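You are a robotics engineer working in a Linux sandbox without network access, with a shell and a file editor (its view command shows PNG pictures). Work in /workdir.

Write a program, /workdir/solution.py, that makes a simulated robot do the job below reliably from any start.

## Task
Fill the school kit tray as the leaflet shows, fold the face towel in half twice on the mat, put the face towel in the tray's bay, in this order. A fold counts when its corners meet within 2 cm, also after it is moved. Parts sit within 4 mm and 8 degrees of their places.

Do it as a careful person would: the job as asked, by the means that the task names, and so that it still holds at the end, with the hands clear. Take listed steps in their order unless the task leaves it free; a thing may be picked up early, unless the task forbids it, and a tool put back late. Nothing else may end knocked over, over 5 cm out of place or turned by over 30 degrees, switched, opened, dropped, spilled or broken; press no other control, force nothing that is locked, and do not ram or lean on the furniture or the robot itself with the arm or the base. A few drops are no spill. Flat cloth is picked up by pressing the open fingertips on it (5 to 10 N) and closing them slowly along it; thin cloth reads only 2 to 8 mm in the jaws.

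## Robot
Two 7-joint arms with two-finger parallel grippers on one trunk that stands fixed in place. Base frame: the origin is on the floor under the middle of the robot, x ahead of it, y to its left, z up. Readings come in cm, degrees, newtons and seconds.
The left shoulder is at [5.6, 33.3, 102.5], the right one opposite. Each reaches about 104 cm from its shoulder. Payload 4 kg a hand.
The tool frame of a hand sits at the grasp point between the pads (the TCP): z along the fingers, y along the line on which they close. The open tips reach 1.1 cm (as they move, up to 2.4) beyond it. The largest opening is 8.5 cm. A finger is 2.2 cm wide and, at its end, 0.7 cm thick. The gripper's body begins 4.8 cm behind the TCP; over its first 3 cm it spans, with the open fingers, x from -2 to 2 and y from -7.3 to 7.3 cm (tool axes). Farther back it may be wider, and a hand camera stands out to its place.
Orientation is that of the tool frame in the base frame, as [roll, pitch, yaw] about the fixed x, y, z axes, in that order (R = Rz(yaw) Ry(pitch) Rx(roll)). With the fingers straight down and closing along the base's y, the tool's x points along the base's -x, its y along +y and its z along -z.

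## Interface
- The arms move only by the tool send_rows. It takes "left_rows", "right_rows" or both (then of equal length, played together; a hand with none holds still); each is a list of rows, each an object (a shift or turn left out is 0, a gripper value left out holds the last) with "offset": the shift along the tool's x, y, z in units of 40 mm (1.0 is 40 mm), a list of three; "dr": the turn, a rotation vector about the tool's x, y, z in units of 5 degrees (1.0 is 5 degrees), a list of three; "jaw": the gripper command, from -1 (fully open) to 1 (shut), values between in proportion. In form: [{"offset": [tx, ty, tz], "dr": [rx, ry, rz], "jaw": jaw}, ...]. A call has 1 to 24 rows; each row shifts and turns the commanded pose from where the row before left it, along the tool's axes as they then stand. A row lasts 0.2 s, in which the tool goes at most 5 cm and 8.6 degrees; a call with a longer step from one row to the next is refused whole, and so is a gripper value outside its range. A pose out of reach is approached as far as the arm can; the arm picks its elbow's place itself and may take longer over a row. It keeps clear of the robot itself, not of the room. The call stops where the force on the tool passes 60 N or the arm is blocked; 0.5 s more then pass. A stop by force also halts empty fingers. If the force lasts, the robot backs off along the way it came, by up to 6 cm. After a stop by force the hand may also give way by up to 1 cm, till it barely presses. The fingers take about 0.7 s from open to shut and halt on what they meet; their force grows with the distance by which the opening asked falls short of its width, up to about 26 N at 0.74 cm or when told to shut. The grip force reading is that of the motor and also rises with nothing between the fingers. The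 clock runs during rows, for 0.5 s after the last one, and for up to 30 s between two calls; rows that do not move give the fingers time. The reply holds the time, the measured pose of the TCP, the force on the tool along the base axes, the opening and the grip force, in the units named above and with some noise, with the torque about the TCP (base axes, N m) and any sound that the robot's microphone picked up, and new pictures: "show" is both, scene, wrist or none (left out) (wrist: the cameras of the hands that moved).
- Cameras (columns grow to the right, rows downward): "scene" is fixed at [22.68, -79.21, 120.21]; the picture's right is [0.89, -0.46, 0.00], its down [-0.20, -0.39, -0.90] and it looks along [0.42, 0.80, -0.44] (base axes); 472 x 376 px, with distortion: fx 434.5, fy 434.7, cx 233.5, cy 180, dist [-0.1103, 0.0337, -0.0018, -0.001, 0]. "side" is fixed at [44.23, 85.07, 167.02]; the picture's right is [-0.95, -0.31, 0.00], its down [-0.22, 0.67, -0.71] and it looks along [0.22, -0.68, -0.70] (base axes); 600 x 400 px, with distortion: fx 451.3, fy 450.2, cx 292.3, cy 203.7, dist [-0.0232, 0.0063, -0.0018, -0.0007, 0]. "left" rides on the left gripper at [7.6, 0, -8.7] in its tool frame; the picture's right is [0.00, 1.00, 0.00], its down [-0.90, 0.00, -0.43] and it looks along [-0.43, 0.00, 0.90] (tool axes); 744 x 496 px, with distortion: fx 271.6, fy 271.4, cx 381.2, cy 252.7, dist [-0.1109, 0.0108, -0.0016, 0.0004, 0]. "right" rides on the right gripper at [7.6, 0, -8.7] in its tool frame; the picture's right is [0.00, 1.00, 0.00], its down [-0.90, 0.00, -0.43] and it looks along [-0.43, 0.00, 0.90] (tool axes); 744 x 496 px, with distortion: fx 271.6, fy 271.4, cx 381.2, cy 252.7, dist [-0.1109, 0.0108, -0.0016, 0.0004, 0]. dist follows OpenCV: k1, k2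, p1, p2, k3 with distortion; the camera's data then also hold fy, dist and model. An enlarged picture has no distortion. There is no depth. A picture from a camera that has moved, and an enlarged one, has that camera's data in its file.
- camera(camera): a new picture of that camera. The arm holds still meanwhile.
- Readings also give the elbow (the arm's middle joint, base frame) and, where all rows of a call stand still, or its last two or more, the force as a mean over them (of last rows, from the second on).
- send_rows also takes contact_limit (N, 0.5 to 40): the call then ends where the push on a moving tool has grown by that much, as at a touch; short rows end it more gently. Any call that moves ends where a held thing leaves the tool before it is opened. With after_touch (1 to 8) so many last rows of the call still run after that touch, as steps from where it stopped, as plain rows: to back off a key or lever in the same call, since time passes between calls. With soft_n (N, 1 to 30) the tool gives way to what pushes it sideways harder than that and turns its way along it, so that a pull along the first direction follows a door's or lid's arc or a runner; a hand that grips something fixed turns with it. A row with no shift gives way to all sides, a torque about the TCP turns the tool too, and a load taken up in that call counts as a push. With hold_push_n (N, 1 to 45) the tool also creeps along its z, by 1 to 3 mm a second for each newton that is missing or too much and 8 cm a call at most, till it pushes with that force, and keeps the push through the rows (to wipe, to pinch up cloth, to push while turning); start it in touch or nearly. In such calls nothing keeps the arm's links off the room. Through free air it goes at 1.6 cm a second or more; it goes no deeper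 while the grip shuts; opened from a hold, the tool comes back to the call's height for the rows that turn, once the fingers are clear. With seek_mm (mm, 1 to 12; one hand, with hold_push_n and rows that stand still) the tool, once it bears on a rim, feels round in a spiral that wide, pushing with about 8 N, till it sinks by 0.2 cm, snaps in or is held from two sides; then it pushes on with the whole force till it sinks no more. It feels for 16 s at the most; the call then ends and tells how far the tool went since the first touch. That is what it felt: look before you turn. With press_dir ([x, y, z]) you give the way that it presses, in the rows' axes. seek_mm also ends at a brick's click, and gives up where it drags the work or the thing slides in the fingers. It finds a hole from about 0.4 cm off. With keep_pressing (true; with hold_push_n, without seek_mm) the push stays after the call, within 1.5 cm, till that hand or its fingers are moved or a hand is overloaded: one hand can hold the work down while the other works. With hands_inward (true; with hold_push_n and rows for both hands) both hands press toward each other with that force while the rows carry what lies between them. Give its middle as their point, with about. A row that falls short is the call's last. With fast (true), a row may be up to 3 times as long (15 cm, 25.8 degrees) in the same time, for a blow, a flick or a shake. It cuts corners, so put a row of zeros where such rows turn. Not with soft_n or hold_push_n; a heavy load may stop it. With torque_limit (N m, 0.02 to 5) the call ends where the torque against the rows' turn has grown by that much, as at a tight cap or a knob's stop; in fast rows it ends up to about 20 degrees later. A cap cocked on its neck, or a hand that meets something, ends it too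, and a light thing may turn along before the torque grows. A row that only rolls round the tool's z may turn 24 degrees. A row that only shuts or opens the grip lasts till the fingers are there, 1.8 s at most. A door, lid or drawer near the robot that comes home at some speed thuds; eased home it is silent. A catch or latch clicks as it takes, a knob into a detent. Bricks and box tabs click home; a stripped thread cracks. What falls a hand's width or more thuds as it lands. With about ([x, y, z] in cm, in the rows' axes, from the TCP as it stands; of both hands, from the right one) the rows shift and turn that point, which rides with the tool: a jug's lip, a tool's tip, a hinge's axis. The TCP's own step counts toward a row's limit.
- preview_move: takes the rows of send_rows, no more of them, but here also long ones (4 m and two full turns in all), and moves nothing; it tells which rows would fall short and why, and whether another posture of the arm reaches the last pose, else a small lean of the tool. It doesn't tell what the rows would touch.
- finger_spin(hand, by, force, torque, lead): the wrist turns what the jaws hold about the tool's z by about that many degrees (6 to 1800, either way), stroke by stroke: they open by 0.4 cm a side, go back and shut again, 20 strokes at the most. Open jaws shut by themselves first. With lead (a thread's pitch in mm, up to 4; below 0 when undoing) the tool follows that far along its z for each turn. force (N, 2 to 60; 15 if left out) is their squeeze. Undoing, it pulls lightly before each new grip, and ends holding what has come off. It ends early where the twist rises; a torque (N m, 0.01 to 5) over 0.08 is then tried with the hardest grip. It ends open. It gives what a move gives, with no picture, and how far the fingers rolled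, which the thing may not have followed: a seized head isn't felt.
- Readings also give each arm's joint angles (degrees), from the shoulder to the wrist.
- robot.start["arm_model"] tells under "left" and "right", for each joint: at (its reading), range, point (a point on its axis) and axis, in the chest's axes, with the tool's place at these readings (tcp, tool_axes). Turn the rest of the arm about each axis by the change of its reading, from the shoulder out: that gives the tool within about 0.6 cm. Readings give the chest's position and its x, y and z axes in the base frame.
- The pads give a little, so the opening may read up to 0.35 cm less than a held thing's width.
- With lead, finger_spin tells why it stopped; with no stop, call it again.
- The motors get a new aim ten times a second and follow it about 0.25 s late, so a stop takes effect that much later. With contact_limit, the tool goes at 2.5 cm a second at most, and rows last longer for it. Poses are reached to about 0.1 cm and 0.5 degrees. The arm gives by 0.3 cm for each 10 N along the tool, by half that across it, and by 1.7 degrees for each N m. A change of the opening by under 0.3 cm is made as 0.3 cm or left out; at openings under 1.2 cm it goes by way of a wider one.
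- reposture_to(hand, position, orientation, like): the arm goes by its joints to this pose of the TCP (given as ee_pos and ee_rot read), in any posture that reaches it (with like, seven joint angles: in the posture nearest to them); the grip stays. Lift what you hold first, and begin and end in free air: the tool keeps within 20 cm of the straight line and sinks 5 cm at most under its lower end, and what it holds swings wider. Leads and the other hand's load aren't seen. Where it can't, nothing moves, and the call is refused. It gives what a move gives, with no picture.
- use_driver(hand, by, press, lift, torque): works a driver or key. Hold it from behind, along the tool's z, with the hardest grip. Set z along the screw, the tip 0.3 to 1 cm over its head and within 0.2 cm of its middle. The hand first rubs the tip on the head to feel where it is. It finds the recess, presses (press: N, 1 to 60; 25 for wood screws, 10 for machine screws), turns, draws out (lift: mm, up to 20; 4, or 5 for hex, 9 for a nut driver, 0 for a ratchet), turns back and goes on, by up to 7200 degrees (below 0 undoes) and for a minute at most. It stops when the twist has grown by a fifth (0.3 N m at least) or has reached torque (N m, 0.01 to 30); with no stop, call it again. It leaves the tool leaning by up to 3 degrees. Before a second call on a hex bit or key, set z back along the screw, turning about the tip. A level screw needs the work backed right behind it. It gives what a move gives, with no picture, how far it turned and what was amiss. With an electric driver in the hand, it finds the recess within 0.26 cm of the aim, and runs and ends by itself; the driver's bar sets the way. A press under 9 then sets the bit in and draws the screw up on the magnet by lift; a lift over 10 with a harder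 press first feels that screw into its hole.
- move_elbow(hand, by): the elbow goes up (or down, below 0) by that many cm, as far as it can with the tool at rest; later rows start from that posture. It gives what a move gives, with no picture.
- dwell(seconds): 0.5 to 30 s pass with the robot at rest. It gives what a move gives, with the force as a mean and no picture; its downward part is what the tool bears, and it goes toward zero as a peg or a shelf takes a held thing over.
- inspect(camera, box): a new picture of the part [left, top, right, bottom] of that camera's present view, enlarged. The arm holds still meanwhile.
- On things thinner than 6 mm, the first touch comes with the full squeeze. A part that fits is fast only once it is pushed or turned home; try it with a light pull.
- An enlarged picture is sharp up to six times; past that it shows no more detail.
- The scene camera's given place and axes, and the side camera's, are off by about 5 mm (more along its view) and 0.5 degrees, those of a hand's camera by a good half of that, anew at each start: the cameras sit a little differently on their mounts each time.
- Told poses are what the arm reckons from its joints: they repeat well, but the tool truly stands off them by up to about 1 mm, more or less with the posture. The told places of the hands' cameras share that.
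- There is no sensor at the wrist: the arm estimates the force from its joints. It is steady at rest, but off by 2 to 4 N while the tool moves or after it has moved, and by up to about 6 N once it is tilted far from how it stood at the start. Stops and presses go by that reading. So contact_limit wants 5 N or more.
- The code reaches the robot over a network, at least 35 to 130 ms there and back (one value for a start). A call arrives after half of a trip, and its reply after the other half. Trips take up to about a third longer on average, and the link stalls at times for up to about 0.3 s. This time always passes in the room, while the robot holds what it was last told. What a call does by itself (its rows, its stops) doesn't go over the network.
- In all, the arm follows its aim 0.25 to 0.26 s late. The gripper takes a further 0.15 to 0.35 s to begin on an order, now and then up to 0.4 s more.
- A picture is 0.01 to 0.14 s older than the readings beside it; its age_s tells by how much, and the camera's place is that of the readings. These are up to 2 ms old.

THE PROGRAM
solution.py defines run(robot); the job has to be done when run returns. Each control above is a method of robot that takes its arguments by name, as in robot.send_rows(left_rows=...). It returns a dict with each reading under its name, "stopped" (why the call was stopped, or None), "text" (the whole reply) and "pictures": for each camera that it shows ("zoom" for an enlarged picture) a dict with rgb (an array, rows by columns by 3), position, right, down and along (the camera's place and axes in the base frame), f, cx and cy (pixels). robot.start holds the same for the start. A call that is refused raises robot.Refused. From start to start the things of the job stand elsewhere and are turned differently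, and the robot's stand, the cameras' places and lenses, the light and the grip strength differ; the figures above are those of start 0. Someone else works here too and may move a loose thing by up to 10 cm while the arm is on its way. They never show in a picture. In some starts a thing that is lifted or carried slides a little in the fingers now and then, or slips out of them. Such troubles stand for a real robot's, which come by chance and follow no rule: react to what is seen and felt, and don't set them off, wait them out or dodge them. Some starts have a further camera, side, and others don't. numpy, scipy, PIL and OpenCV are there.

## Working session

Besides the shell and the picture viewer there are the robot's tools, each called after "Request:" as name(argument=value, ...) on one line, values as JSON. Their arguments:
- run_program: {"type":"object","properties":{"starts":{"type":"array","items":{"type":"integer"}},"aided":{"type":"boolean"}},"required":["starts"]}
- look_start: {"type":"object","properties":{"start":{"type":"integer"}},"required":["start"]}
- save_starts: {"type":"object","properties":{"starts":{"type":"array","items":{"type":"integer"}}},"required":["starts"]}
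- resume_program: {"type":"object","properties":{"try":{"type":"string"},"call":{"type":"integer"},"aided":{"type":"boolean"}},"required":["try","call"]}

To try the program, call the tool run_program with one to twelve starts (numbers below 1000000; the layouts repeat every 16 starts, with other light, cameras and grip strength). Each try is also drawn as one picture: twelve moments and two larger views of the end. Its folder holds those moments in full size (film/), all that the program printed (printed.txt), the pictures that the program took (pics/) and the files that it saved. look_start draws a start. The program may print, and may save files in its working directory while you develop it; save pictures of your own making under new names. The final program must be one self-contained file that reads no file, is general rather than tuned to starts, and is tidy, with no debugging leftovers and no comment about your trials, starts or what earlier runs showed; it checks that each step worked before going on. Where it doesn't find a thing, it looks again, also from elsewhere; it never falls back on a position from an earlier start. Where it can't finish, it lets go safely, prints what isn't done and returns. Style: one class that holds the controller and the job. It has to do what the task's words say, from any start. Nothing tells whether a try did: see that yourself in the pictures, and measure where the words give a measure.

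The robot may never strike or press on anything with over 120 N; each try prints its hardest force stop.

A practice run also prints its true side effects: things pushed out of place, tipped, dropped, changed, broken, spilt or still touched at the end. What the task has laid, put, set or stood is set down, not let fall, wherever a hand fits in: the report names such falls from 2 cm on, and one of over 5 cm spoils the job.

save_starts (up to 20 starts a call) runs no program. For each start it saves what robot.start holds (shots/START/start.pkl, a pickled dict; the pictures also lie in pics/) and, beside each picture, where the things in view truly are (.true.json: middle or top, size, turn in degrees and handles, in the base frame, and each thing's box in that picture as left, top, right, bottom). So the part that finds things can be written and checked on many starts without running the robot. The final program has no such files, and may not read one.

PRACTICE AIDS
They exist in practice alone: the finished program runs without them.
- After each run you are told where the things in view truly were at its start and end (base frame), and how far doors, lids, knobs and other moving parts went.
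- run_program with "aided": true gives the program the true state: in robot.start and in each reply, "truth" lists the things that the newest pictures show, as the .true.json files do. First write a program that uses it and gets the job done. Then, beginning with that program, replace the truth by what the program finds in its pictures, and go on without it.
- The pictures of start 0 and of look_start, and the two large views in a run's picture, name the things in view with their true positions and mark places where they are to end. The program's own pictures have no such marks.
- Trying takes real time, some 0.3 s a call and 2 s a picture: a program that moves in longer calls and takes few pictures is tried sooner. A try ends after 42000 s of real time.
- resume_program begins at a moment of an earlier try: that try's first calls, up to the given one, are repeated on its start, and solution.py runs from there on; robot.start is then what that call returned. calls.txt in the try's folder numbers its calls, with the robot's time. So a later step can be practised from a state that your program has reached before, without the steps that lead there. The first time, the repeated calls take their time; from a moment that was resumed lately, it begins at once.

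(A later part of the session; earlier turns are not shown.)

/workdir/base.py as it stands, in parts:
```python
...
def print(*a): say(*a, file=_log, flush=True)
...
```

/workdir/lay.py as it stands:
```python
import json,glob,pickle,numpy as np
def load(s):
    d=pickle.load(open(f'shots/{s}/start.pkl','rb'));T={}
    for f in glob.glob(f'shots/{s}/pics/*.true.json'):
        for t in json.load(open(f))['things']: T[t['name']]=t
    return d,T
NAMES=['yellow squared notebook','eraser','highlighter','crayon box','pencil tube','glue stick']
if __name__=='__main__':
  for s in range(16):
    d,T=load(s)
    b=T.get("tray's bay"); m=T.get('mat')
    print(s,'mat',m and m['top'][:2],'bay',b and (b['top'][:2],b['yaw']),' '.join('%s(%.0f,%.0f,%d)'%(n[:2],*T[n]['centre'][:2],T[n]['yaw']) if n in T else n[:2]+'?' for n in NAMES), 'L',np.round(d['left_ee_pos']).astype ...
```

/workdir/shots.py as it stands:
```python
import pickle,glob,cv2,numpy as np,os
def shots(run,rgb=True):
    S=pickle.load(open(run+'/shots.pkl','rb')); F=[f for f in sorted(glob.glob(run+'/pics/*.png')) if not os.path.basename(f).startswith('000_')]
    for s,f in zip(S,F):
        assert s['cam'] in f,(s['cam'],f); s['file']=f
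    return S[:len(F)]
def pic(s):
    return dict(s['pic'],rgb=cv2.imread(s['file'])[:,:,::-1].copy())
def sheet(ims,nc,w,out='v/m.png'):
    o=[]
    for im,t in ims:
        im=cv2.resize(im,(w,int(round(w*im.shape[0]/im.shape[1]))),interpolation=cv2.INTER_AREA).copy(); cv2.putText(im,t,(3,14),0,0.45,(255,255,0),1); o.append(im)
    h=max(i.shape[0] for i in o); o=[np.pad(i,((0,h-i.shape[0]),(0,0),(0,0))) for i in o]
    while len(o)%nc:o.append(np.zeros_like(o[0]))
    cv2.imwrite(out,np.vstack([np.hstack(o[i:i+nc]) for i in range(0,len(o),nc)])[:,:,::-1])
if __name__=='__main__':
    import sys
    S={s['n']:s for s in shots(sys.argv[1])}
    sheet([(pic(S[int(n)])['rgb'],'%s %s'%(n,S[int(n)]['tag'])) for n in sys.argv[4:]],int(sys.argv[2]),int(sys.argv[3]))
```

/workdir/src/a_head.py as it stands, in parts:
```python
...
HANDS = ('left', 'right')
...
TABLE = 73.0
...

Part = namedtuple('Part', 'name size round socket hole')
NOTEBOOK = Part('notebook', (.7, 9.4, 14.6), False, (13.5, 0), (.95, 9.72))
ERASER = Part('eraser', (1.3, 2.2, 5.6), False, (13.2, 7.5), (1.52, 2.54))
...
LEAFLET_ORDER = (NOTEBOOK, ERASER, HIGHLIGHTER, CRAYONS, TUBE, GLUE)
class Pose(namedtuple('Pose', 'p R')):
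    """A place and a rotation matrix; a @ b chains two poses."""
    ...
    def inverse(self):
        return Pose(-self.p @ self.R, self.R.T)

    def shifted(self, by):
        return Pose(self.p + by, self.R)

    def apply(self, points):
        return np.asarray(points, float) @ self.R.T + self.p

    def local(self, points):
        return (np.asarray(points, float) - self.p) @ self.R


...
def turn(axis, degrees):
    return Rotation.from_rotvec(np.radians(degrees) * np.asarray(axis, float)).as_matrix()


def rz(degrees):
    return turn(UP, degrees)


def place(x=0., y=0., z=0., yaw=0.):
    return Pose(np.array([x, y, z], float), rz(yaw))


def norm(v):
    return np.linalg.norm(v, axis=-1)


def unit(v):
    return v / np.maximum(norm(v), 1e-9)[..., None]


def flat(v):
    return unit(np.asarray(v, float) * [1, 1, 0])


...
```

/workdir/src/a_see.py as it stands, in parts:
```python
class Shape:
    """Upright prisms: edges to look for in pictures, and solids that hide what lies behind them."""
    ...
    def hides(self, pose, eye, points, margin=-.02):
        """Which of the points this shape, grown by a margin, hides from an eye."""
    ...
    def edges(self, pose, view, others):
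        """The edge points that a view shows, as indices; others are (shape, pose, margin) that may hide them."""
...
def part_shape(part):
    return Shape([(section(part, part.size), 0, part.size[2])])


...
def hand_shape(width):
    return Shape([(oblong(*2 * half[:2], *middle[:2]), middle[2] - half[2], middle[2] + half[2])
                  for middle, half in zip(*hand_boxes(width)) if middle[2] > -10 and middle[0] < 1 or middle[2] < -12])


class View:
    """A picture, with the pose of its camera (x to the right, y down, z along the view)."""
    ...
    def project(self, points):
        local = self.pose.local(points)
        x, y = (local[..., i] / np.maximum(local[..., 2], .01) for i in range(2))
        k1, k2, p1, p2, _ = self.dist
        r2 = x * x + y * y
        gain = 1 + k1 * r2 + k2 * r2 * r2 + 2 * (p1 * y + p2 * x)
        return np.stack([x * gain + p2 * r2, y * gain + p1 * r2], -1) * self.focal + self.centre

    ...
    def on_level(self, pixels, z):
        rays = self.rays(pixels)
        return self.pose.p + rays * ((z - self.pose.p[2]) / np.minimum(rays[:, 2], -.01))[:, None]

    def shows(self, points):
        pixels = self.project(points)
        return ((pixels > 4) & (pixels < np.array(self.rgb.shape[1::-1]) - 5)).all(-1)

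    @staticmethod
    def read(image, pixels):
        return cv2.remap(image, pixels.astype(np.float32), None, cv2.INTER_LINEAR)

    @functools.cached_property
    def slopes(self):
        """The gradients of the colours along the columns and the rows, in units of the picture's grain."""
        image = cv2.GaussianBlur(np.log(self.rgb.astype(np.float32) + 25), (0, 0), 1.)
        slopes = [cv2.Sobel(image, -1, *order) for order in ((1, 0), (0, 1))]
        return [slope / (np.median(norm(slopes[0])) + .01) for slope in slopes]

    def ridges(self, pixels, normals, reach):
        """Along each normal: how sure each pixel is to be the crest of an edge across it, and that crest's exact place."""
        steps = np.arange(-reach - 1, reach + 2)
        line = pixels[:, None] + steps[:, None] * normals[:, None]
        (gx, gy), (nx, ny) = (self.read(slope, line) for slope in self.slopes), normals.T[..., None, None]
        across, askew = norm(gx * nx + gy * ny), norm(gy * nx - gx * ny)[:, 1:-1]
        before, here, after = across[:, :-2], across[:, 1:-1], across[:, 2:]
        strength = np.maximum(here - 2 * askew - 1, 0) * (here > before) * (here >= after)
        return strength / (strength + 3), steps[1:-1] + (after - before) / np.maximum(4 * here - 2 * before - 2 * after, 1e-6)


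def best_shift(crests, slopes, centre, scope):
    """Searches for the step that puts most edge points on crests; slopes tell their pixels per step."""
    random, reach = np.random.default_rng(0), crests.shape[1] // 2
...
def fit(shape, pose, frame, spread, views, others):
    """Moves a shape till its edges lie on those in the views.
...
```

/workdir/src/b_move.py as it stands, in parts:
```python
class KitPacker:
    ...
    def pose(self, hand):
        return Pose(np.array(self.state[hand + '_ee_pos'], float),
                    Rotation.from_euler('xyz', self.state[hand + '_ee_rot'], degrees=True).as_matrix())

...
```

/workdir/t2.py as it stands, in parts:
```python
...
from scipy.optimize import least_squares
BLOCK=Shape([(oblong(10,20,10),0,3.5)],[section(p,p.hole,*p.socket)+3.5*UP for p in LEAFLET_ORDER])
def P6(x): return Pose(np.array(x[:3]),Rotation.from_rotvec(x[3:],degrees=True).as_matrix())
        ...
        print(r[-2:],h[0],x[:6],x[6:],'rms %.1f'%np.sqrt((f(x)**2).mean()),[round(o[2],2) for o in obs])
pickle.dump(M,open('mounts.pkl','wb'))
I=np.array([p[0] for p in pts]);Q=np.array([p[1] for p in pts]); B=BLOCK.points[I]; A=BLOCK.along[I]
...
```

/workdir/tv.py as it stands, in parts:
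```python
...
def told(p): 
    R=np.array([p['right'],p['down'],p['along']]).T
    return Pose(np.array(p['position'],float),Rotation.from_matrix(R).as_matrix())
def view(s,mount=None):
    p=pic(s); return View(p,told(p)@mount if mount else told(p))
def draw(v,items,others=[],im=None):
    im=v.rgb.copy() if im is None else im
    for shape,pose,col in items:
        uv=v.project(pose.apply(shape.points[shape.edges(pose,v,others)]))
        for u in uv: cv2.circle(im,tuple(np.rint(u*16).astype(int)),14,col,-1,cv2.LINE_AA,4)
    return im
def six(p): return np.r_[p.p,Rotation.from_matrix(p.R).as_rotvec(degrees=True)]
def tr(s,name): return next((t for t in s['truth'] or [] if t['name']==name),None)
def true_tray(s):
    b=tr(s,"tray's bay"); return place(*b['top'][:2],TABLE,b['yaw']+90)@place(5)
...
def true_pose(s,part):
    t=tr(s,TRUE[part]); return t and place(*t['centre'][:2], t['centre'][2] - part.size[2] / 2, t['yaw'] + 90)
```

View /workdir/v/m.png

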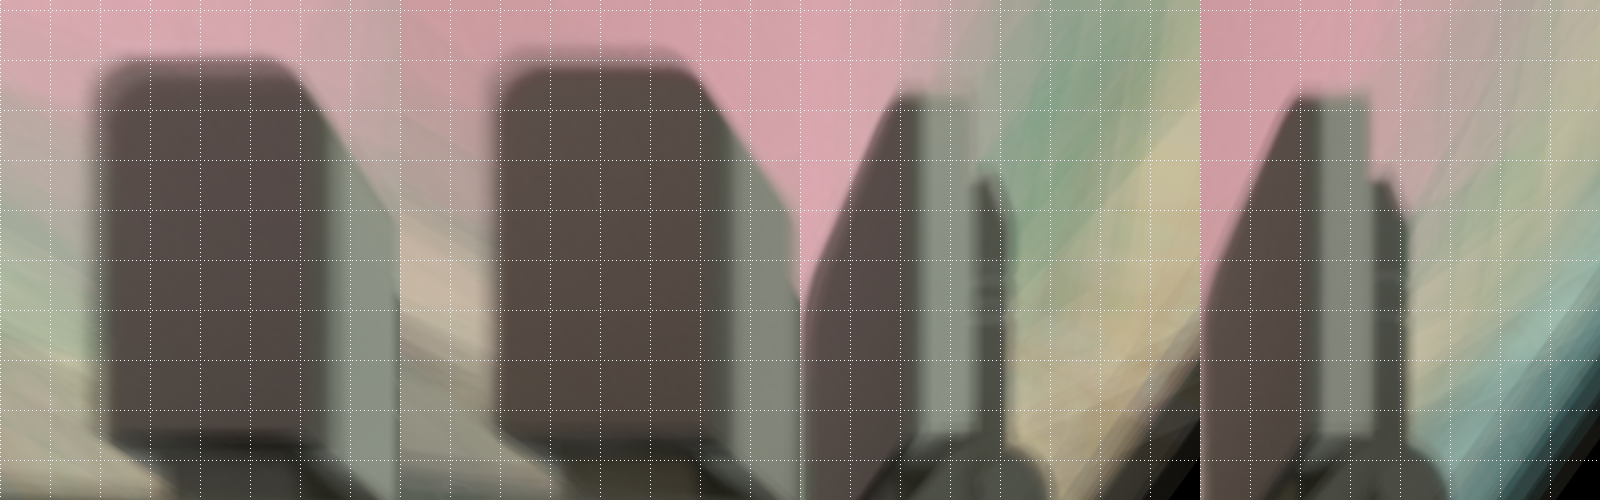

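```bash
cd /workdir; cat > t4.py <<'E'
from tv import *
import glob,pickle
from lay import load
np.set_printoptions(precision=2)
for r in sorted(glob.glob('runs/016_*'))[:2]:
    for s in shots(r):
        if s['of']=='left': print(r[-2:],s['n'],s['tag'],six(Pose(*s['poses']['left']).inverse()@told(s['pic'])))
for k in range(5):
    d,_=load(k); print([six(Pose(np.array(d[h+'_ee_pos']),Rotation.from_euler('xyz',d[h+'_ee_rot'],degrees=True).as_matrix()).inverse()@told(d['pictures'][h])) for h in HANDS])
E
python t4.py; cat src/x1.py; cat runs/015_start0/log.txt | grep -v err | cut -c1-110 | head -40
```

```text
16 4 first [  7.6   -0.04  -8.63 -19.91 -19.91  88.48]
16 23 fingers [  7.62  -0.06  -8.65 -19.95 -19.91  88.49]
16 24 towel [  7.62  -0.05  -8.64 -19.95 -19.91  88.49]
16 27 tray [  7.57   0.03  -8.66 -19.92 -19.99  88.45]
16 30 tray [  7.59  -0.    -8.63 -19.91 -20.04  88.43]
16 33 tray [  7.62  -0.06  -8.63 -19.98 -19.95  88.5 ]
16 36 survey [  7.64  -0.03  -8.65 -20.   -19.94  88.48]
16 37 surveyzoom [  7.64  -0.03  -8.65 -20.   -19.94  88.49]
16 40 survey [  7.6   -0.05  -8.64 -19.97 -19.9   88.46]
16 41 surveyzoom [  7.6   -0.05  -8.64 -19.97 -19.9   88.46]
17 4 first [  7.61  -0.05  -8.62 -19.97 -20.05  88.33]
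17 23 fingers [  7.58  -0.03  -8.65 -20.05 -20.05  88.39]
17 24 towel [  7.58  -0.03  -8.65 -20.05 -20.05  88.39]
17 27 tray [  7.58   0.03  -8.66 -20.06 -19.98  88.37]
17 30 tray [  7.57  -0.02  -8.66 -20.03 -19.98  88.35]
17 33 tray [  7.63  -0.07  -8.64 -20.01 -20.01  88.38]
17 36 survey [  7.59  -0.07  -8.61 -20.03 -20.    88.38]
17 37 surveyzoom [  7.59  -0.07  -8.61 -20.03 -20.    88.37]
17 40 survey [  7.58  -0.02  -8.65 -19.98 -20.01  88.4 ]
17 41 surveyzoom [  7.58  -0.02  -8.65 -19.98 -20.01  88.4 ]
[array([  7.65,   0.01,  -8.63, -20.01, -20.14,  88.48]), array([  7.65,  -0.06,  -8.65, -19.98, -20.17,  88.41])]
[array([  7.68,  -0.01,  -8.6 , -19.96, -19.98,  88.4 ]), array([  7.57,   0.02,  -8.72, -19.95, -19.96,  88.38])]
[array([  7.67,   0.01,  -8.62, -20.05, -20.02,  88.38]), array([  7.58,  -0.03,  -8.7 , -20.1 , -20.02,  88.46])]
[array([  7.56,  -0.02,  -8.61, -20.01, -20.02,  88.4 ]), array([  7.68,   0.06,  -8.68, -20.1 , -20.05,  88.47])]
[array([  7.64,   0.  ,  -8.62, -20.03, -19.98,  88.33]), array([  7.61,  -0.07,  -8.67, -20.05, -19.98,  88.35])]
class X1(Logged):
    def go(self):
        self.move({'right': Pose(np.array([60, -30, 100.]), tool(30, 10))})
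        for G in (Pose(np.array([72, -35, 92.]), tool(60, 10)), Pose(np.array([73, -34, 95.]), tool(-90, -15))):
            h = 'right'
            self.travel(h, G); self.call('dwell', seconds=2)
            C = self.pose(h)
            def show(tag):
                e = self.pose(h).p - C.p; a = Rotation.from_matrix(self.pose(h).R @ C.R.T).as_rotvec(degrees=True)
                log('X', tag.ljust(22), e, a, 'foot', e + np.cross(np.radians(a), -9 * UP), self.force(h))
            def rows(d, n, still=0, **k):
                nonlocal C
                self.call('send_rows', right_rows=[{'offset': (np.array(d) / n @ C.R / 4).tolist()}] * n + [{}] * still, **k); C = C.shifted(np.array(d)); show('%s %d+%d %s' % (d, n, still, k or ''))
            def dw(t): self.call('dwell', seconds=t); show('dwell %g' % t)
            dw(.5); dw(.5)
            rows([0, 0, -2], 2); dw(.5); dw(.5); dw(.5); dw(1); dw(2)
            rows([0, 0, 0], 1); rows([0, 0, 0], 1)
            rows([.3, .2, -2], 2, 3); dw(.5); dw(.5)
            rows([0, 0, -.8], 4); dw(.5)
            rows([0, 0, -.8], 8); dw(.5)
            rows([0, 0, -.8], 4, contact_limit=8); dw(.5)
            rows([.05, 0, 0], 1); dw(.5); rows([0, .05, 0], 1); dw(.5); rows([-.1, 0, 0], 1); rows([0, -.1, 0], 1)
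            for i in range(6): rows([0, 0, -.1], 1)
def run(robot): X1(robot).go()
1 t5 send 21 R [ 60.07 -29.99 100.02] F [0.9, 0.9, 0.4] w 8.52 0.0 q [-7, 28, -12, 79, 1, 64, 26] 
2 t7 send 8 R [ 71.97 -34.9   91.96] F [-0.3, -0.7, 0.2] w 8.52 0.2 q [-12, 53, -18, 50, 6, 74, 61] 
X dwell 0.5              [0.01 0.   0.  ] [0. 0. 0.] foot [0.01 0.   0.  ] [-0.3 -0.8  0.3]
X dwell 0.5              [0. 0. 0.] [0. 0. 0.] foot [0. 0. 0.] [-0.3 -0.8  0.2]
6 t13 send 2 R [ 71.97 -34.94  90.  ] F [-0.1, 1.5, 0.9] w 8.52 0.1 q [-13, 54, -18, 52, 6, 72, 61] 
X [0, 0, -2] 2+0         [ 0.01 -0.04  0.01] [0.05 0.09 0.02] foot [-0.   -0.03  0.01] [-0.1  1.5  0.9]
X dwell 0.5              [ 0.03 -0.02  0.08] [0. 0. 0.] foot [ 0.03 -0.02  0.08] [-0.2  1.5  0.8]
X dwell 0.5              [ 0.03 -0.02  0.07] [0. 0. 0.] foot [ 0.03 -0.02  0.07] [-0.2  1.5  0.9]
X dwell 0.5              [ 0.03 -0.02  0.07] [0. 0. 0.] foot [ 0.03 -0.02  0.07] [-0.2  1.5  0.8]
X dwell 1                [ 0.03 -0.02  0.07] [0. 0. 0.] foot [ 0.03 -0.02  0.07] [-0.2  1.5  0.9]
X dwell 2                [ 0.03 -0.02  0.07] [0. 0. 0.] foot [ 0.03 -0.02  0.07] [-0.2  1.5  1. ]
12 t21 send 1 R [ 71.99 -34.92  90.06] F [-0.2, 1.4, 0.8] w 8.52 0.0 q [-13, 53, -18, 52, 6, 72, 61] 
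X [0, 0, 0] 1+0          [ 0.03 -0.02  0.07] [0. 0. 0.] foot [ 0.03 -0.02  0.07] [-0.2  1.4  0.8]
13 t21 send 1 R [ 71.99 -34.92  90.06] F [-0.2, 1.5, 0.9] w 8.52 0.0 q [-13, 53, -18, 52, 6, 72, 61] 
X [0, 0, 0] 1+0          [ 0.03 -0.02  0.07] [0. 0. 0.] foot [ 0.03 -0.02  0.07] [-0.2  1.5  0.9]
14 t23 send 5 R [ 72.23 -34.75  88.05] F [1.6, 0.7, 0.4] w 8.52 0.0 q [-12, 55, -18, 53, 6, 69, 61] 
X [0.3, 0.2, -2] 2+3     [-0.03 -0.05  0.06] [0. 0. 0.] foot [-0.03 -0.05  0.06] [1.6 0.7 0.4]
X dwell 0.5              [-0.02 -0.05  0.06] [0. 0. 0.] foot [-0.02 -0.05  0.06] [1.6 0.6 0.4]
X dwell 0.5              [-0.02 -0.05  0.06] [0. 0. 0.] foot [-0.02 -0.05  0.06] [1.5 0.6 0.4]
17 t26 send 4 R [ 72.29 -34.75  87.22] F [1.4, 0.8, 0.6] w 8.52 0.1 q [-12, 55, -18, 53, 6, 68, 61] 
X [0, 0, -0.8] 4+0       [ 0.03 -0.05  0.03] [0.05 0.09 0.02] foot [ 0.02 -0.04  0.03] [1.4 0.8 0.6]
X dwell 0.5              [ 0.03 -0.05  0.08] [0. 0. 0.] foot [ 0.03 -0.05  0.08] [1.4 0.7 0.5]
19 t30 send 8 R [ 72.29 -34.73  86.42] F [2.0, 1.6, 1.4] w 8.52 0.0 q [-13, 56, -18, 54, 6, 67, 61] 
X [0, 0, -0.8] 8+0       [ 0.03 -0.03  0.03] [0.05 0.09 0.02] foot [ 0.02 -0.02  0.03] [2.  1.6 1.4]
X dwell 0.5              [ 0.05 -0.02  0.06] [0. 0. 0.] foot [ 0.05 -0.02  0.06] [2.  1.6 1.4]
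21 t32 send 4 R [ 72.36 -34.72  85.58] F [0.5, 0.6, 0.3] w 8.52 0.0 q [-13, 56, -17, 54, 6, 66, 61] 
X [0, 0, -0.8] 4+0 {'contact_limit': 8} [ 0.1  -0.02 -0.01] [0. 0. 0.] foot [ 0.1  -0.02 -0.01] [0.5 0.6 0.3]
X dwell 0.5              [ 0.1  -0.03  0.03] [0. 0. 0.] foot [ 0.1  -0.03  0.03] [0.5 0.7 0.3]
23 t34 send 1 R [ 72.36 -34.73  85.61] F [0.5, 0.6, 0.2] w 8.52 0.1 q [-13, 56, -17, 54, 6, 66, 61] 
X [0.05, 0, 0] 1+0       [ 0.05 -0.03  0.02] [0. 0. 0.] foot [ 0.05 -0.03  0.02] [0.5 0.6 0.2]
X dwell 0.5              [ 0.05 -0.02  0.02] [0. 0. 0.] foot [ 0.05 -0.02  0.02] [0.5 0.6 0.3]
25 t36 send 1 R [ 72.36 -34.72  85.61] F [0.5, 0.5, 0.2] w 8.52 0.0 q [-13, 56, -17, 54, 6, 66, 61] 
X [0, 0.05, 0] 1+0       [ 0.05 -0.07  0.02] [0. 0. 0.] foot [ 0.05 -0.07  0.02] [0.5 0.5 0.2]
X dwell 0.5              [ 0.05 -0.08  0.02] [0. 0. 0.] foot [ 0.05 -0.08  0.02] [0.6 0.6 0.3]
27 t38 send 1 R [ 72.25 -34.66  85.59] F [0.8, 0.6, 0.5] w 8.52 0.0 q [-13, 56, -17, 55, 6, 66, 61] 
X [-0.1, 0, 0] 1+0       [ 0.04 -0.01  0.  ] [0. 0. 0.] foot [ 0.04 -0.01  0.  ] [0.8 0.6 0.5]
28 t38 send 1 R [ 72.22 -34.77  85.61] F [1.5, 0.4, 0.7] w 8.52 0.1 q [-13, 56, -17, 55, 6, 66, 61] 
X [0, -0.1, 0] 1+0       [ 0.01 -0.02  0.02] [0. 0. 0.] foot [ 0.01 -0.02  0.02] [1.5 0.4 0.7]
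29 t39 send 1 R [ 72.26 -34.78  85.52] F [1.4, 0.2, 0.5] w 8.52 0.0 q [-13, 56, -17, 55, 6, 66, 61] 
X [0, 0, -0.1] 1+0       [ 0.05 -0.03  0.03] [0. 0. 0.] foot [ 0.05 -0.03  0.03] [1.4 0.2 0.5]
```

```bash
cd /workdir; python - <<'E'
s=open('/workdir/src/a_head.py').read()
a=s.index("NOTEBOOK = Part"); b=s.index("LEAFLET_ORDER")
s=s[:a]+"""NOTEBOOK = Part('notebook', (.7, 9.4, 14.6), False, (13.5, 0), (.91, 9.7))
ERASER = Part('eraser', (1.25, 2.2, 5.6), False, (13.21, 7.51), (1.47, 2.48))
HIGHLIGHTER = Part('highlighter', (1.6, 1.6, 9.), True, (13.21, -7.41), (1.8,))
CRAYONS = Part('crayon box', (2.3, 6.1, 9.5), False, (8., 5.61), (2.58, 6.39))
TUBE = Part('pencil tube', (3.6, 3.6, 10.), True, (8., -2.), (3.82,))
GLUE = Part('glue stick', (2., 2., 8.5), True, (8., -7.11), (2.21,))
"""+s[b:]
open('/workdir/src/a_head.py','w').write(s)
s=open('/workdir/tv.py').read()
s=s.replace("""def view(s,mount=None):
    p=pic(s); return View(p,told(p)@mount if mount else told(p))""","""NOM=Pose(np.array([7.6,0,-8.7]),turn(Y,-25.45)@rz(90))
def P6(x): return Pose(np.array(x[:3]),Rotation.from_rotvec(x[3:],degrees=True).as_matrix())
def view(s,mount=None):
    c=Pose(*s['poses'][s['of']])@NOM; return View(pic(s),c@mount if mount else c)""")
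open('/workdir/tv.py','w').write(s)
E
sed -i 's/^        print(r\[-2:\],h\[0\].*/        res.append(np.sqrt((f(x)**2).mean()))/' t2.py; echo 'print(np.mean(res),np.mean(list(M.values()),0),np.std(list(M.values()),0))' >> t2.py; python t2.py | tail -1
cat > t3.py <<'E'
from tv import *
import glob,pickle
from scipy.optimize import least_squares
M=pickle.load(open('mounts.pkl','rb'))
def fingers(q):
    a,low,top,r,y0,y1=q
    arc=[[a-r+r*np.cos(t),top-r+r*np.sin(t),0] for t in np.radians([0,30,60,90])]
    o=np.array([[a,low,0]]+arc+[[-x,y,0] for x,y,_ in arc[::-1]]+[[-a,low,0]])
    return Shape([(o,y0,y1),(o,-y1,-y0)])
F=Pose(np.zeros(3),turn(X,90))
D=[(r,s['of'],view(s,P6(M[r,s['of']])),view(s),Pose(*s['poses'][s['of']])) for r in sorted(glob.glob('runs/016_*')) for s in shots(r) if s['tag']=='fingers']
q=np.array([1.08,-2.68,.98,.45,4.26,4.9])
for it in range(3):
    A=[];B=[]
    for r,h,v,v0,T in D:
        sh=fingers(q); P,sup=fit(sh,T@F,v.pose,np.array([.05,.05,.05,.05,.05,.05]),[v],[]); P=P if it<2 else T@F
        i=sh.edges(P,v,[]); px=v.project(P.apply(sh.points[i])); n=unit(v.project(P.apply(sh.points[i]+.01*sh.along[i]))-px)@[[0,1],[-1,0]]
        c,o=v.ridges(px,n,10); k=(c/(1+o**2/25)).argmax(1); ok=c[np.arange(len(k)),k]>.5; o=o[np.arange(len(k)),k]
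        J=np.stack([((v.project(P.apply(fingers(q+1e-4*e).points[i]))-px)*n).sum(1)/1e-4 for e in np.eye(6)],1); A.append(J[ok]);B.append(o[ok])
    A=np.vstack(A);B=np.concatenate(B); q=q+least_squares(lambda x:A@x-B,np.zeros(6),loss='cauchy',f_scale=2).x; print(np.round(q,3).tolist(),np.median(abs(B)))
E=[]
for r,h,v,v0,T in D:
    P,sup=fit(fingers(q),T@F,v0.pose,np.array([.25,.25,.5,.1,.1,.3]),[v0],[])
    cam=(T@F)@P.inverse()@v0.pose
    E.append(np.r_[six(v.pose.inverse()@cam),(cam@v.pose.inverse()).apply(T.apply([0,0,8]))@T.R-T.apply([0,0,8])@T.R,sup])
print(np.mean(E,0),np.std(E,0),np.min(E,0)[-1])
sheet([(draw(v0,[(fingers(q),P,(0,255,0))]),'')],1,744)
E
python t3.py
```

```text
0.6333144200341035 [ 0.   -0.04 -0.05 -0.09  0.03  0.05] [0.14 0.14 0.36 0.19 0.15 0.21]
[1.152, -2.671, 1.087, 0.702, 4.286, 4.869] 0.78138519813691
[1.206, -2.648, 1.157, 0.839, 4.314, 4.843] 0.3829814307481872
[1.21, -2.633, 1.199, 0.858, 4.33, 4.861] 1.1467120140132008
[ 0.01  0.03 -0.02  0.09 -0.03 -0.04  0.01 -0.   -0.02  0.75] [0.04 0.03 0.04 0.18 0.15 0.13 0.04 0.03 0.04 0.03] 0.6634615384615384
```

View /workdir/v/m.png

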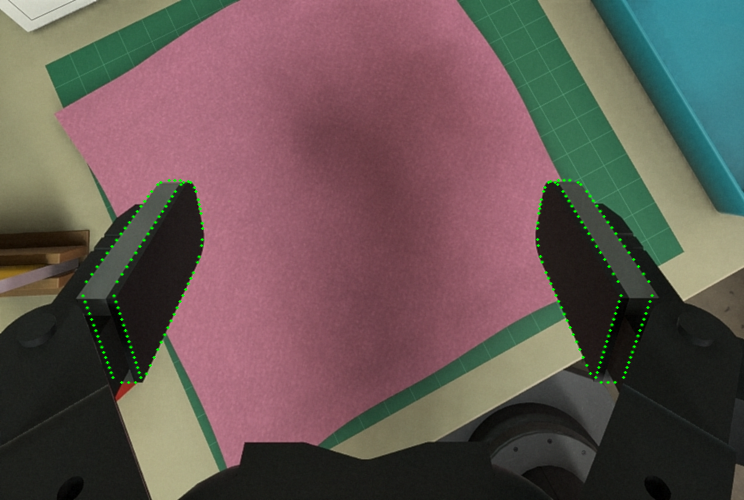

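```bash
cd /workdir; cat > t5.py <<'E'
from tv import *
import glob,pickle,collections
M=pickle.load(open('mounts.pkl','rb'))
C=collections.defaultdict(list)
for r in sorted(glob.glob('runs/016_*')):
    S=shots(r); B=true_tray(next(s for s in S if tr(s,"tray's bay")))
    known={}
    for s in S:
        for p in LEAFLET_ORDER:
            if true_pose(s,p): known[p]=true_pose(s,p)
    for s in S:
        if s['tag'] not in('survey','towel'): continue
        v=view(s,P6(M[r,s['of']])); T=Pose(*s['poses'][s['of']])
        def col(P,skip=None):
            P=P[v.shows(P)]
            for sh,w in [(part_shape(p),w) for p,w in known.items() if p is not skip]+[(hand_shape(8.5),T)]: P=P[~sh.hides(w,v.pose.p,P,.3)]
            return np.median(v.read(v.rgb,v.project(P)[None])[0],0) if len(P) else None
        tab=col(B.apply([[u,w,0] for u in range(-16,20,3) for w in list(range(52,90,3))+[12,-12]]))
        def add(n,c):
            if c is not None: C[n].append(np.r_[c,c/tab])
        add('table',tab); add('towel',col(B.apply([[u,w,.6] for u in range(-8,10,3) for w in range(23,40,3)])))
        add('mat',col(B.apply([[u,w,0] for u in (-15.3,17) for w in range(15,48,2)]+[[u,w,0] for u in range(-15,17,2) for w in (14,49)])))
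        add('teal',col(B.apply([[u,w,3.5] for u in (6,11) for w in range(-8,9,2)])))
        add('leaflet',col(B.apply([[22.5,w,1.2] for w in range(14,54,2)])))
        for p,w in known.items():
            a,b,h=p.size
            add(p.name+' top',col(w.apply([[0,0,h]]),p))
            e=w.local(v.pose.p); d=flat(e)
            if p.round:
                if norm(e[:2])>8: add(p.name+' low',col(w.apply([d*a/2+[0,0,h*.3]]),p)); add(p.name+' high',col(w.apply([d*a/2+[0,0,h*.9]]),p))
            else:
                if abs(e[0])>6: add(p.name+' face',col(w.apply([[np.sign(e[0])*a/2,y*b,h*z] for y in(-.3,0,.3) for z in (.3,.6,.9)]),p))
                if abs(e[1])>8 and p is not NOTEBOOK: add(p.name+' side',col(w.apply([[0,np.sign(e[1])*b/2,h*z] for z in (.3,.6,.9)]),p))
            if p is NOTEBOOK: add('stand',col(w.apply([[-1.6,y,.8] for y in(-3,0,3)])))
for n,c in sorted(C.items()):
    c=np.array(c); ch=c[:,:3]/c[:,:3].sum(1)[:,None]; wb=c[:,3:]*[190,180,135]; cw=wb/wb.sum(1)[:,None]
    print(n.ljust(18),len(c),np.median(wb,0).round(),'raw r',np.percentile(ch[:,0],[3,97]),'b',np.percentile(ch[:,2],[3,97]),'wb r',np.percentile(cw[:,0],[3,50,97]),'b',np.percentile(cw[:,2],[3,50,97]),'lum',np.percentile(c[:,4],[3,97]))
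E
python t5.py
```

```text
crayon box face    26 [138.  77.  67.] raw r [0.41 0.6 ] b [0.16 0.27] wb r [0.41 0.48 0.6 ] b [0.15 0.24 0.28] lum [0.24 0.83]
crayon box side    25 [158.  42.  27.] raw r [0.63 0.74] b [0.08 0.15] wb r [0.65 0.69 0.74] b [0.08 0.12 0.14] lum [0.18 0.34]
crayon box top     39 [236.  86.  64.] raw r [0.58 0.63] b [0.15 0.18] wb r [0.59 0.62 0.63] b [0.16 0.16 0.18] lum [0.38 0.55]
eraser face        22 [174. 164. 138.] raw r [0.34 0.4 ] b [0.25 0.31] wb r [0.36 0.36 0.41] b [0.24 0.29 0.3 ] lum [0.61 1.09]
eraser side        27 [162. 149. 116.] raw r [0.35 0.4 ] b [0.24 0.3 ] wb r [0.36 0.38 0.4 ] b [0.25 0.27 0.29] lum [0.49 1.02]
eraser top         37 [247. 247. 221.] raw r [0.33 0.35] b [0.3  0.33] wb r [0.34 0.34 0.35] b [0.3  0.31 0.32] lum [1.24 1.48]
glue stick high    30 [90. 51. 83.] raw r [0.36 0.43] b [0.33 0.42] wb r [0.38 0.4  0.43] b [0.33 0.37 0.41] lum [0.21 0.38]
glue stick low     26 [156. 145. 113.] raw r [0.35 0.4 ] b [0.25 0.3 ] wb r [0.36 0.38 0.4 ] b [0.25 0.27 0.29] lum [0.6  0.99]
glue stick top     35 [141.  82. 164.] raw r [0.34 0.38] b [0.4  0.46] wb r [0.36 0.37 0.37] b [0.4  0.42 0.44] lum [0.34 0.55]
highlighter high   31 [50. 87. 31.] raw r [0.27 0.32] b [0.15 0.21] wb r [0.27 0.3  0.32] b [0.15 0.18 0.2 ] lum [0.4  0.66]
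highlighter low    29 [ 69. 122.  39.] raw r [0.28 0.31] b [0.13 0.2 ] wb r [0.28 0.3  0.32] b [0.13 0.17 0.19] lum [0.56 0.93]
highlighter top    35 [ 63. 150.  50.] raw r [0.21 0.27] b [0.15 0.26] wb r [0.22 0.24 0.27] b [0.16 0.19 0.26] lum [0.72 0.95]
leaflet            48 [219. 216. 193.] raw r [0.32 0.36] b [0.29 0.32] wb r [0.31 0.35 0.36] b [0.29 0.31 0.33] lum [0.98 1.4 ]
mat                48 [ 71. 129.  89.] raw r [0.22 0.4 ] b [0.28 0.32] wb r [0.23 0.24 0.4 ] b [0.29 0.31 0.32] lum [0.65 0.82]
notebook face      31 [213. 168.  11.] raw r [0.5  0.56] b [0.01 0.12] wb r [0.5  0.55 0.56] b [0.01 0.03 0.12] lum [0.61 1.11]
notebook top       40 [232. 237. 217.] raw r [0.32 0.35] b [0.3  0.33] wb r [0.33 0.34 0.35] b [0.3  0.32 0.33] lum [1.09 1.42]
pencil tube high   28 [ 46.  69. 112.] raw r [0.17 0.22] b [0.47 0.54] wb r [0.17 0.2  0.22] b [0.47 0.5  0.54] lum [0.32 0.52]
pencil tube low    26 [114.  79.  45.] raw r [0.44 0.49] b [0.17 0.22] wb r [0.45 0.47 0.49] b [0.18 0.19 0.21] lum [0.38 0.59]
pencil tube top    37 [ 60. 115. 204.] raw r [0.13 0.22] b [0.47 0.56] wb r [0.13 0.17 0.23] b [0.46 0.53 0.57] lum [0.49 0.75]
stand              39 [129.  99.  61.] raw r [0.43 0.47] b [0.19 0.22] wb r [0.44 0.45 0.47] b [0.19 0.21 0.22] lum [0.42 0.64]
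table              48 [190. 180. 135.] raw r [0.36 0.38] b [0.26 0.28] wb r [0.38 0.38 0.38] b [0.27 0.27 0.27] lum [1. 1.]
teal               36 [ 56. 164. 169.] raw r [0.13 0.15] b [0.42 0.45] wb r [0.14 0.14 0.15] b [0.43 0.43 0.44] lum [0.8  1.01]
towel              48 [221. 140. 152.] raw r [0.4  0.45] b [0.28 0.31] wb r [0.42 0.43 0.45] b [0.28 0.3  0.3 ] lum [0.6  0.93]
```

```bash
cd /workdir; python - <<'E'
s=open('/workdir/src/a_head.py').read()
a=s.index("Part = namedtuple"); b=s.index("LEAFLET_ORDER")
s=s[:a]+"""# Shares of red and of blue in each colour.
COLOURS = {'beige': [(.375, .27)], 'mat': [(.24, .31), (.3, .29)], 'pink': [(.43, .3)], 'teal': [(.14, .435), (.25, .385)],
           'white': [(.338, .315)], 'brown': [(.46, .2)], 'yellow': [(.54, .05), (.49, .12)], 'red': [(.6, .17), (.69, .12)],
           'green': [(.24, .2), (.3, .17)], 'blue': [(.18, .52), (.24, .46)], 'purple': [(.37, .41)]}
GROUND = ('beige', 'mat', 'pink', 'teal')

# cap: the length of the upper end that has the colour; socket and hole: the place and size of its opening in the tray.
Part = namedtuple('Part', 'name size round colour cap socket hole')
NOTEBOOK = Part('notebook', (.7, 9.4, 14.6), False, 'yellow', 12., (13.5, 0), (.91, 9.7))
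ERASER = Part('eraser', (1.25, 2.2, 5.6), False, 'white', 5.6, (13.21, 7.51), (1.47, 2.48))
HIGHLIGHTER = Part('highlighter', (1.6, 1.6, 9.), True, 'green', 9., (13.21, -7.41), (1.8,))
CRAYONS = Part('crayon box', (2.3, 6.1, 9.5), False, 'red', 9.5, (8., 5.61), (2.58, 6.39))
TUBE = Part('pencil tube', (3.6, 3.6, 10.), True, 'blue', 2.8, (8., -2.), (3.82,))
GLUE = Part('glue stick', (2., 2., 8.5), True, 'purple', 2.6, (8., -7.11), (2.21,))
"""+s[b:]
open('/workdir/src/a_head.py','w').write(s)
s=open('/workdir/src/a_see.py').read()
s=s.replace('''    @functools.cached_property
    def slopes''','''    @functools.cached_property
    def colours(self):
        """The name of each pixel's colour, with the table top as the white balance."""
        names, shares = zip(*((name, share) for name, some in COLOURS.items() for share in some))
        image = cv2.GaussianBlur(self.rgb.astype(np.float32), (0, 0), .8) + 1
        light = image.sum(2)
        share = image[..., ::2] / light[..., None]
        table = share[(norm(share - COLOURS['beige'][0]) < .025) & (light > 400)]
        if len(table) > 3000:
            share = share + COLOURS['beige'][0] - np.median(table, 0)
        nearest = np.argmin([norm(share - np.float32(known)) for known in shares], 0)
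        found = np.array(names)[nearest]
        return np.where((light < 75) | (found == 'white') & (light < 400), '', found)

    def match(self, colour):
        """One where the picture has a colour, zero on the bare ground, and between where something else is in the way."""
        return np.where(self.colours == colour, 1, np.where(np.isin(self.colours, GROUND), 0, .35)).astype(np.float32)

    @functools.cached_property
    def slopes''')
s=s.replace("return cv2.remap(image, pixels.astype(np.float32), None, cv2.INTER_LINEAR)","return cv2.remap(image, pixels.astype(np.float32), None, cv2.INTER_LINEAR, borderValue=.35)")
s+='''

def spot(points, stance, views, matches, allowed):
    """The likeliest places of a coloured thing, as (match, pose): its stance, turned about the vertical and shifted."""
    random, points = np.random.default_rng(0), stance.apply(points)

    def placed(states, points):
        across = (points[..., 0] + 1j * points[..., 1]) * np.exp(1j * states[:, 2:]) + states[:, :1] + 1j * states[:, 1:2]
        return np.stack(np.broadcast_arrays(across.real, across.imag, points[..., 2]), -1)

    def scores(states):
        return np.mean([view.read(match, view.project(placed(states, points))).mean(1) for view, match in zip(views, matches)], 0)

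    seeds = [np.zeros((0, 3))]
    for view, match in zip(views, matches):
        blobs = ndimage.label(match == 1)[0]
        if blobs.any():
            odds = np.bincount(blobs.ravel())[blobs[blobs > 0]] ** -.5
            pixels = random.choice(np.argwhere(blobs)[:, ::-1], 6000, p=odds / odds.sum())
            anchors, states = random.choice(points, 6000), np.c_[np.zeros((6000, 2)), random.uniform(-np.pi, np.pi, 6000)]
            states[:, :2] = (view.on_level(pixels, anchors[:, 2]) - placed(states, anchors[:, None])[:, 0])[:, :2]
            seeds.append(states[allowed(np.c_[states[:, :2], np.full(6000, TABLE)])][:2000])
    states, found = np.vstack(seeds), []
    if not len(states):
        return found
    states = states[np.argsort(-scores(states))[:120]]
    for jitter in (.8, .5, .3, .2, .1):
        tries = states[:, None] + np.vstack([np.zeros(3), random.normal(size=(15, 3))]) * [jitter, jitter, jitter / 3]
        marks = scores(tries.reshape(-1, 3)).reshape(-1, 16)
        states, marks = tries[np.arange(len(tries)), marks.argmax(1)], marks.max(1)
    while len(found) < 4 and marks.max() > .5:
        x, y, yaw = states[marks.argmax()]
        found.append((marks.max(), place(x, y, 0, np.degrees(yaw)) @ stance))
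        marks[(norm(states[:, :2] - [x, y]) < 2.5) & (np.cos(states[:, 2] - yaw) > .8)] = 0
    return found
'''
open('/workdir/src/a_see.py','w').write(s)
E
cat > t6.py <<'E'
from tv import *
import glob,pickle
ims=[]
pal={'beige':(200,190,140),'mat':(0,100,60),'pink':(255,170,200),'teal':(0,200,200),'white':(255,255,255),'brown':(120,70,20),'yellow':(255,255,0),'red':(255,0,0),'green':(0,255,0),'blue':(0,0,255),'purple':(160,0,255),'':(0,0,0)}
for r in ('runs/016_start16','runs/016_start18','runs/016_start19'):
    for s in shots(r):
        if s['tag']=='first' or s['n']==36:
            v=view(s); t0=time.time(); c=v.colours; dt=time.time()-t0
            im=np.zeros_like(v.rgb)
            for k,col in pal.items(): im[c==k]=col
            ims.append((im[:360],'%s %.2f'%(r[-2:],dt)))
sheet(ims,3,600)
E
python t6.py
```

```text
(no output)
```

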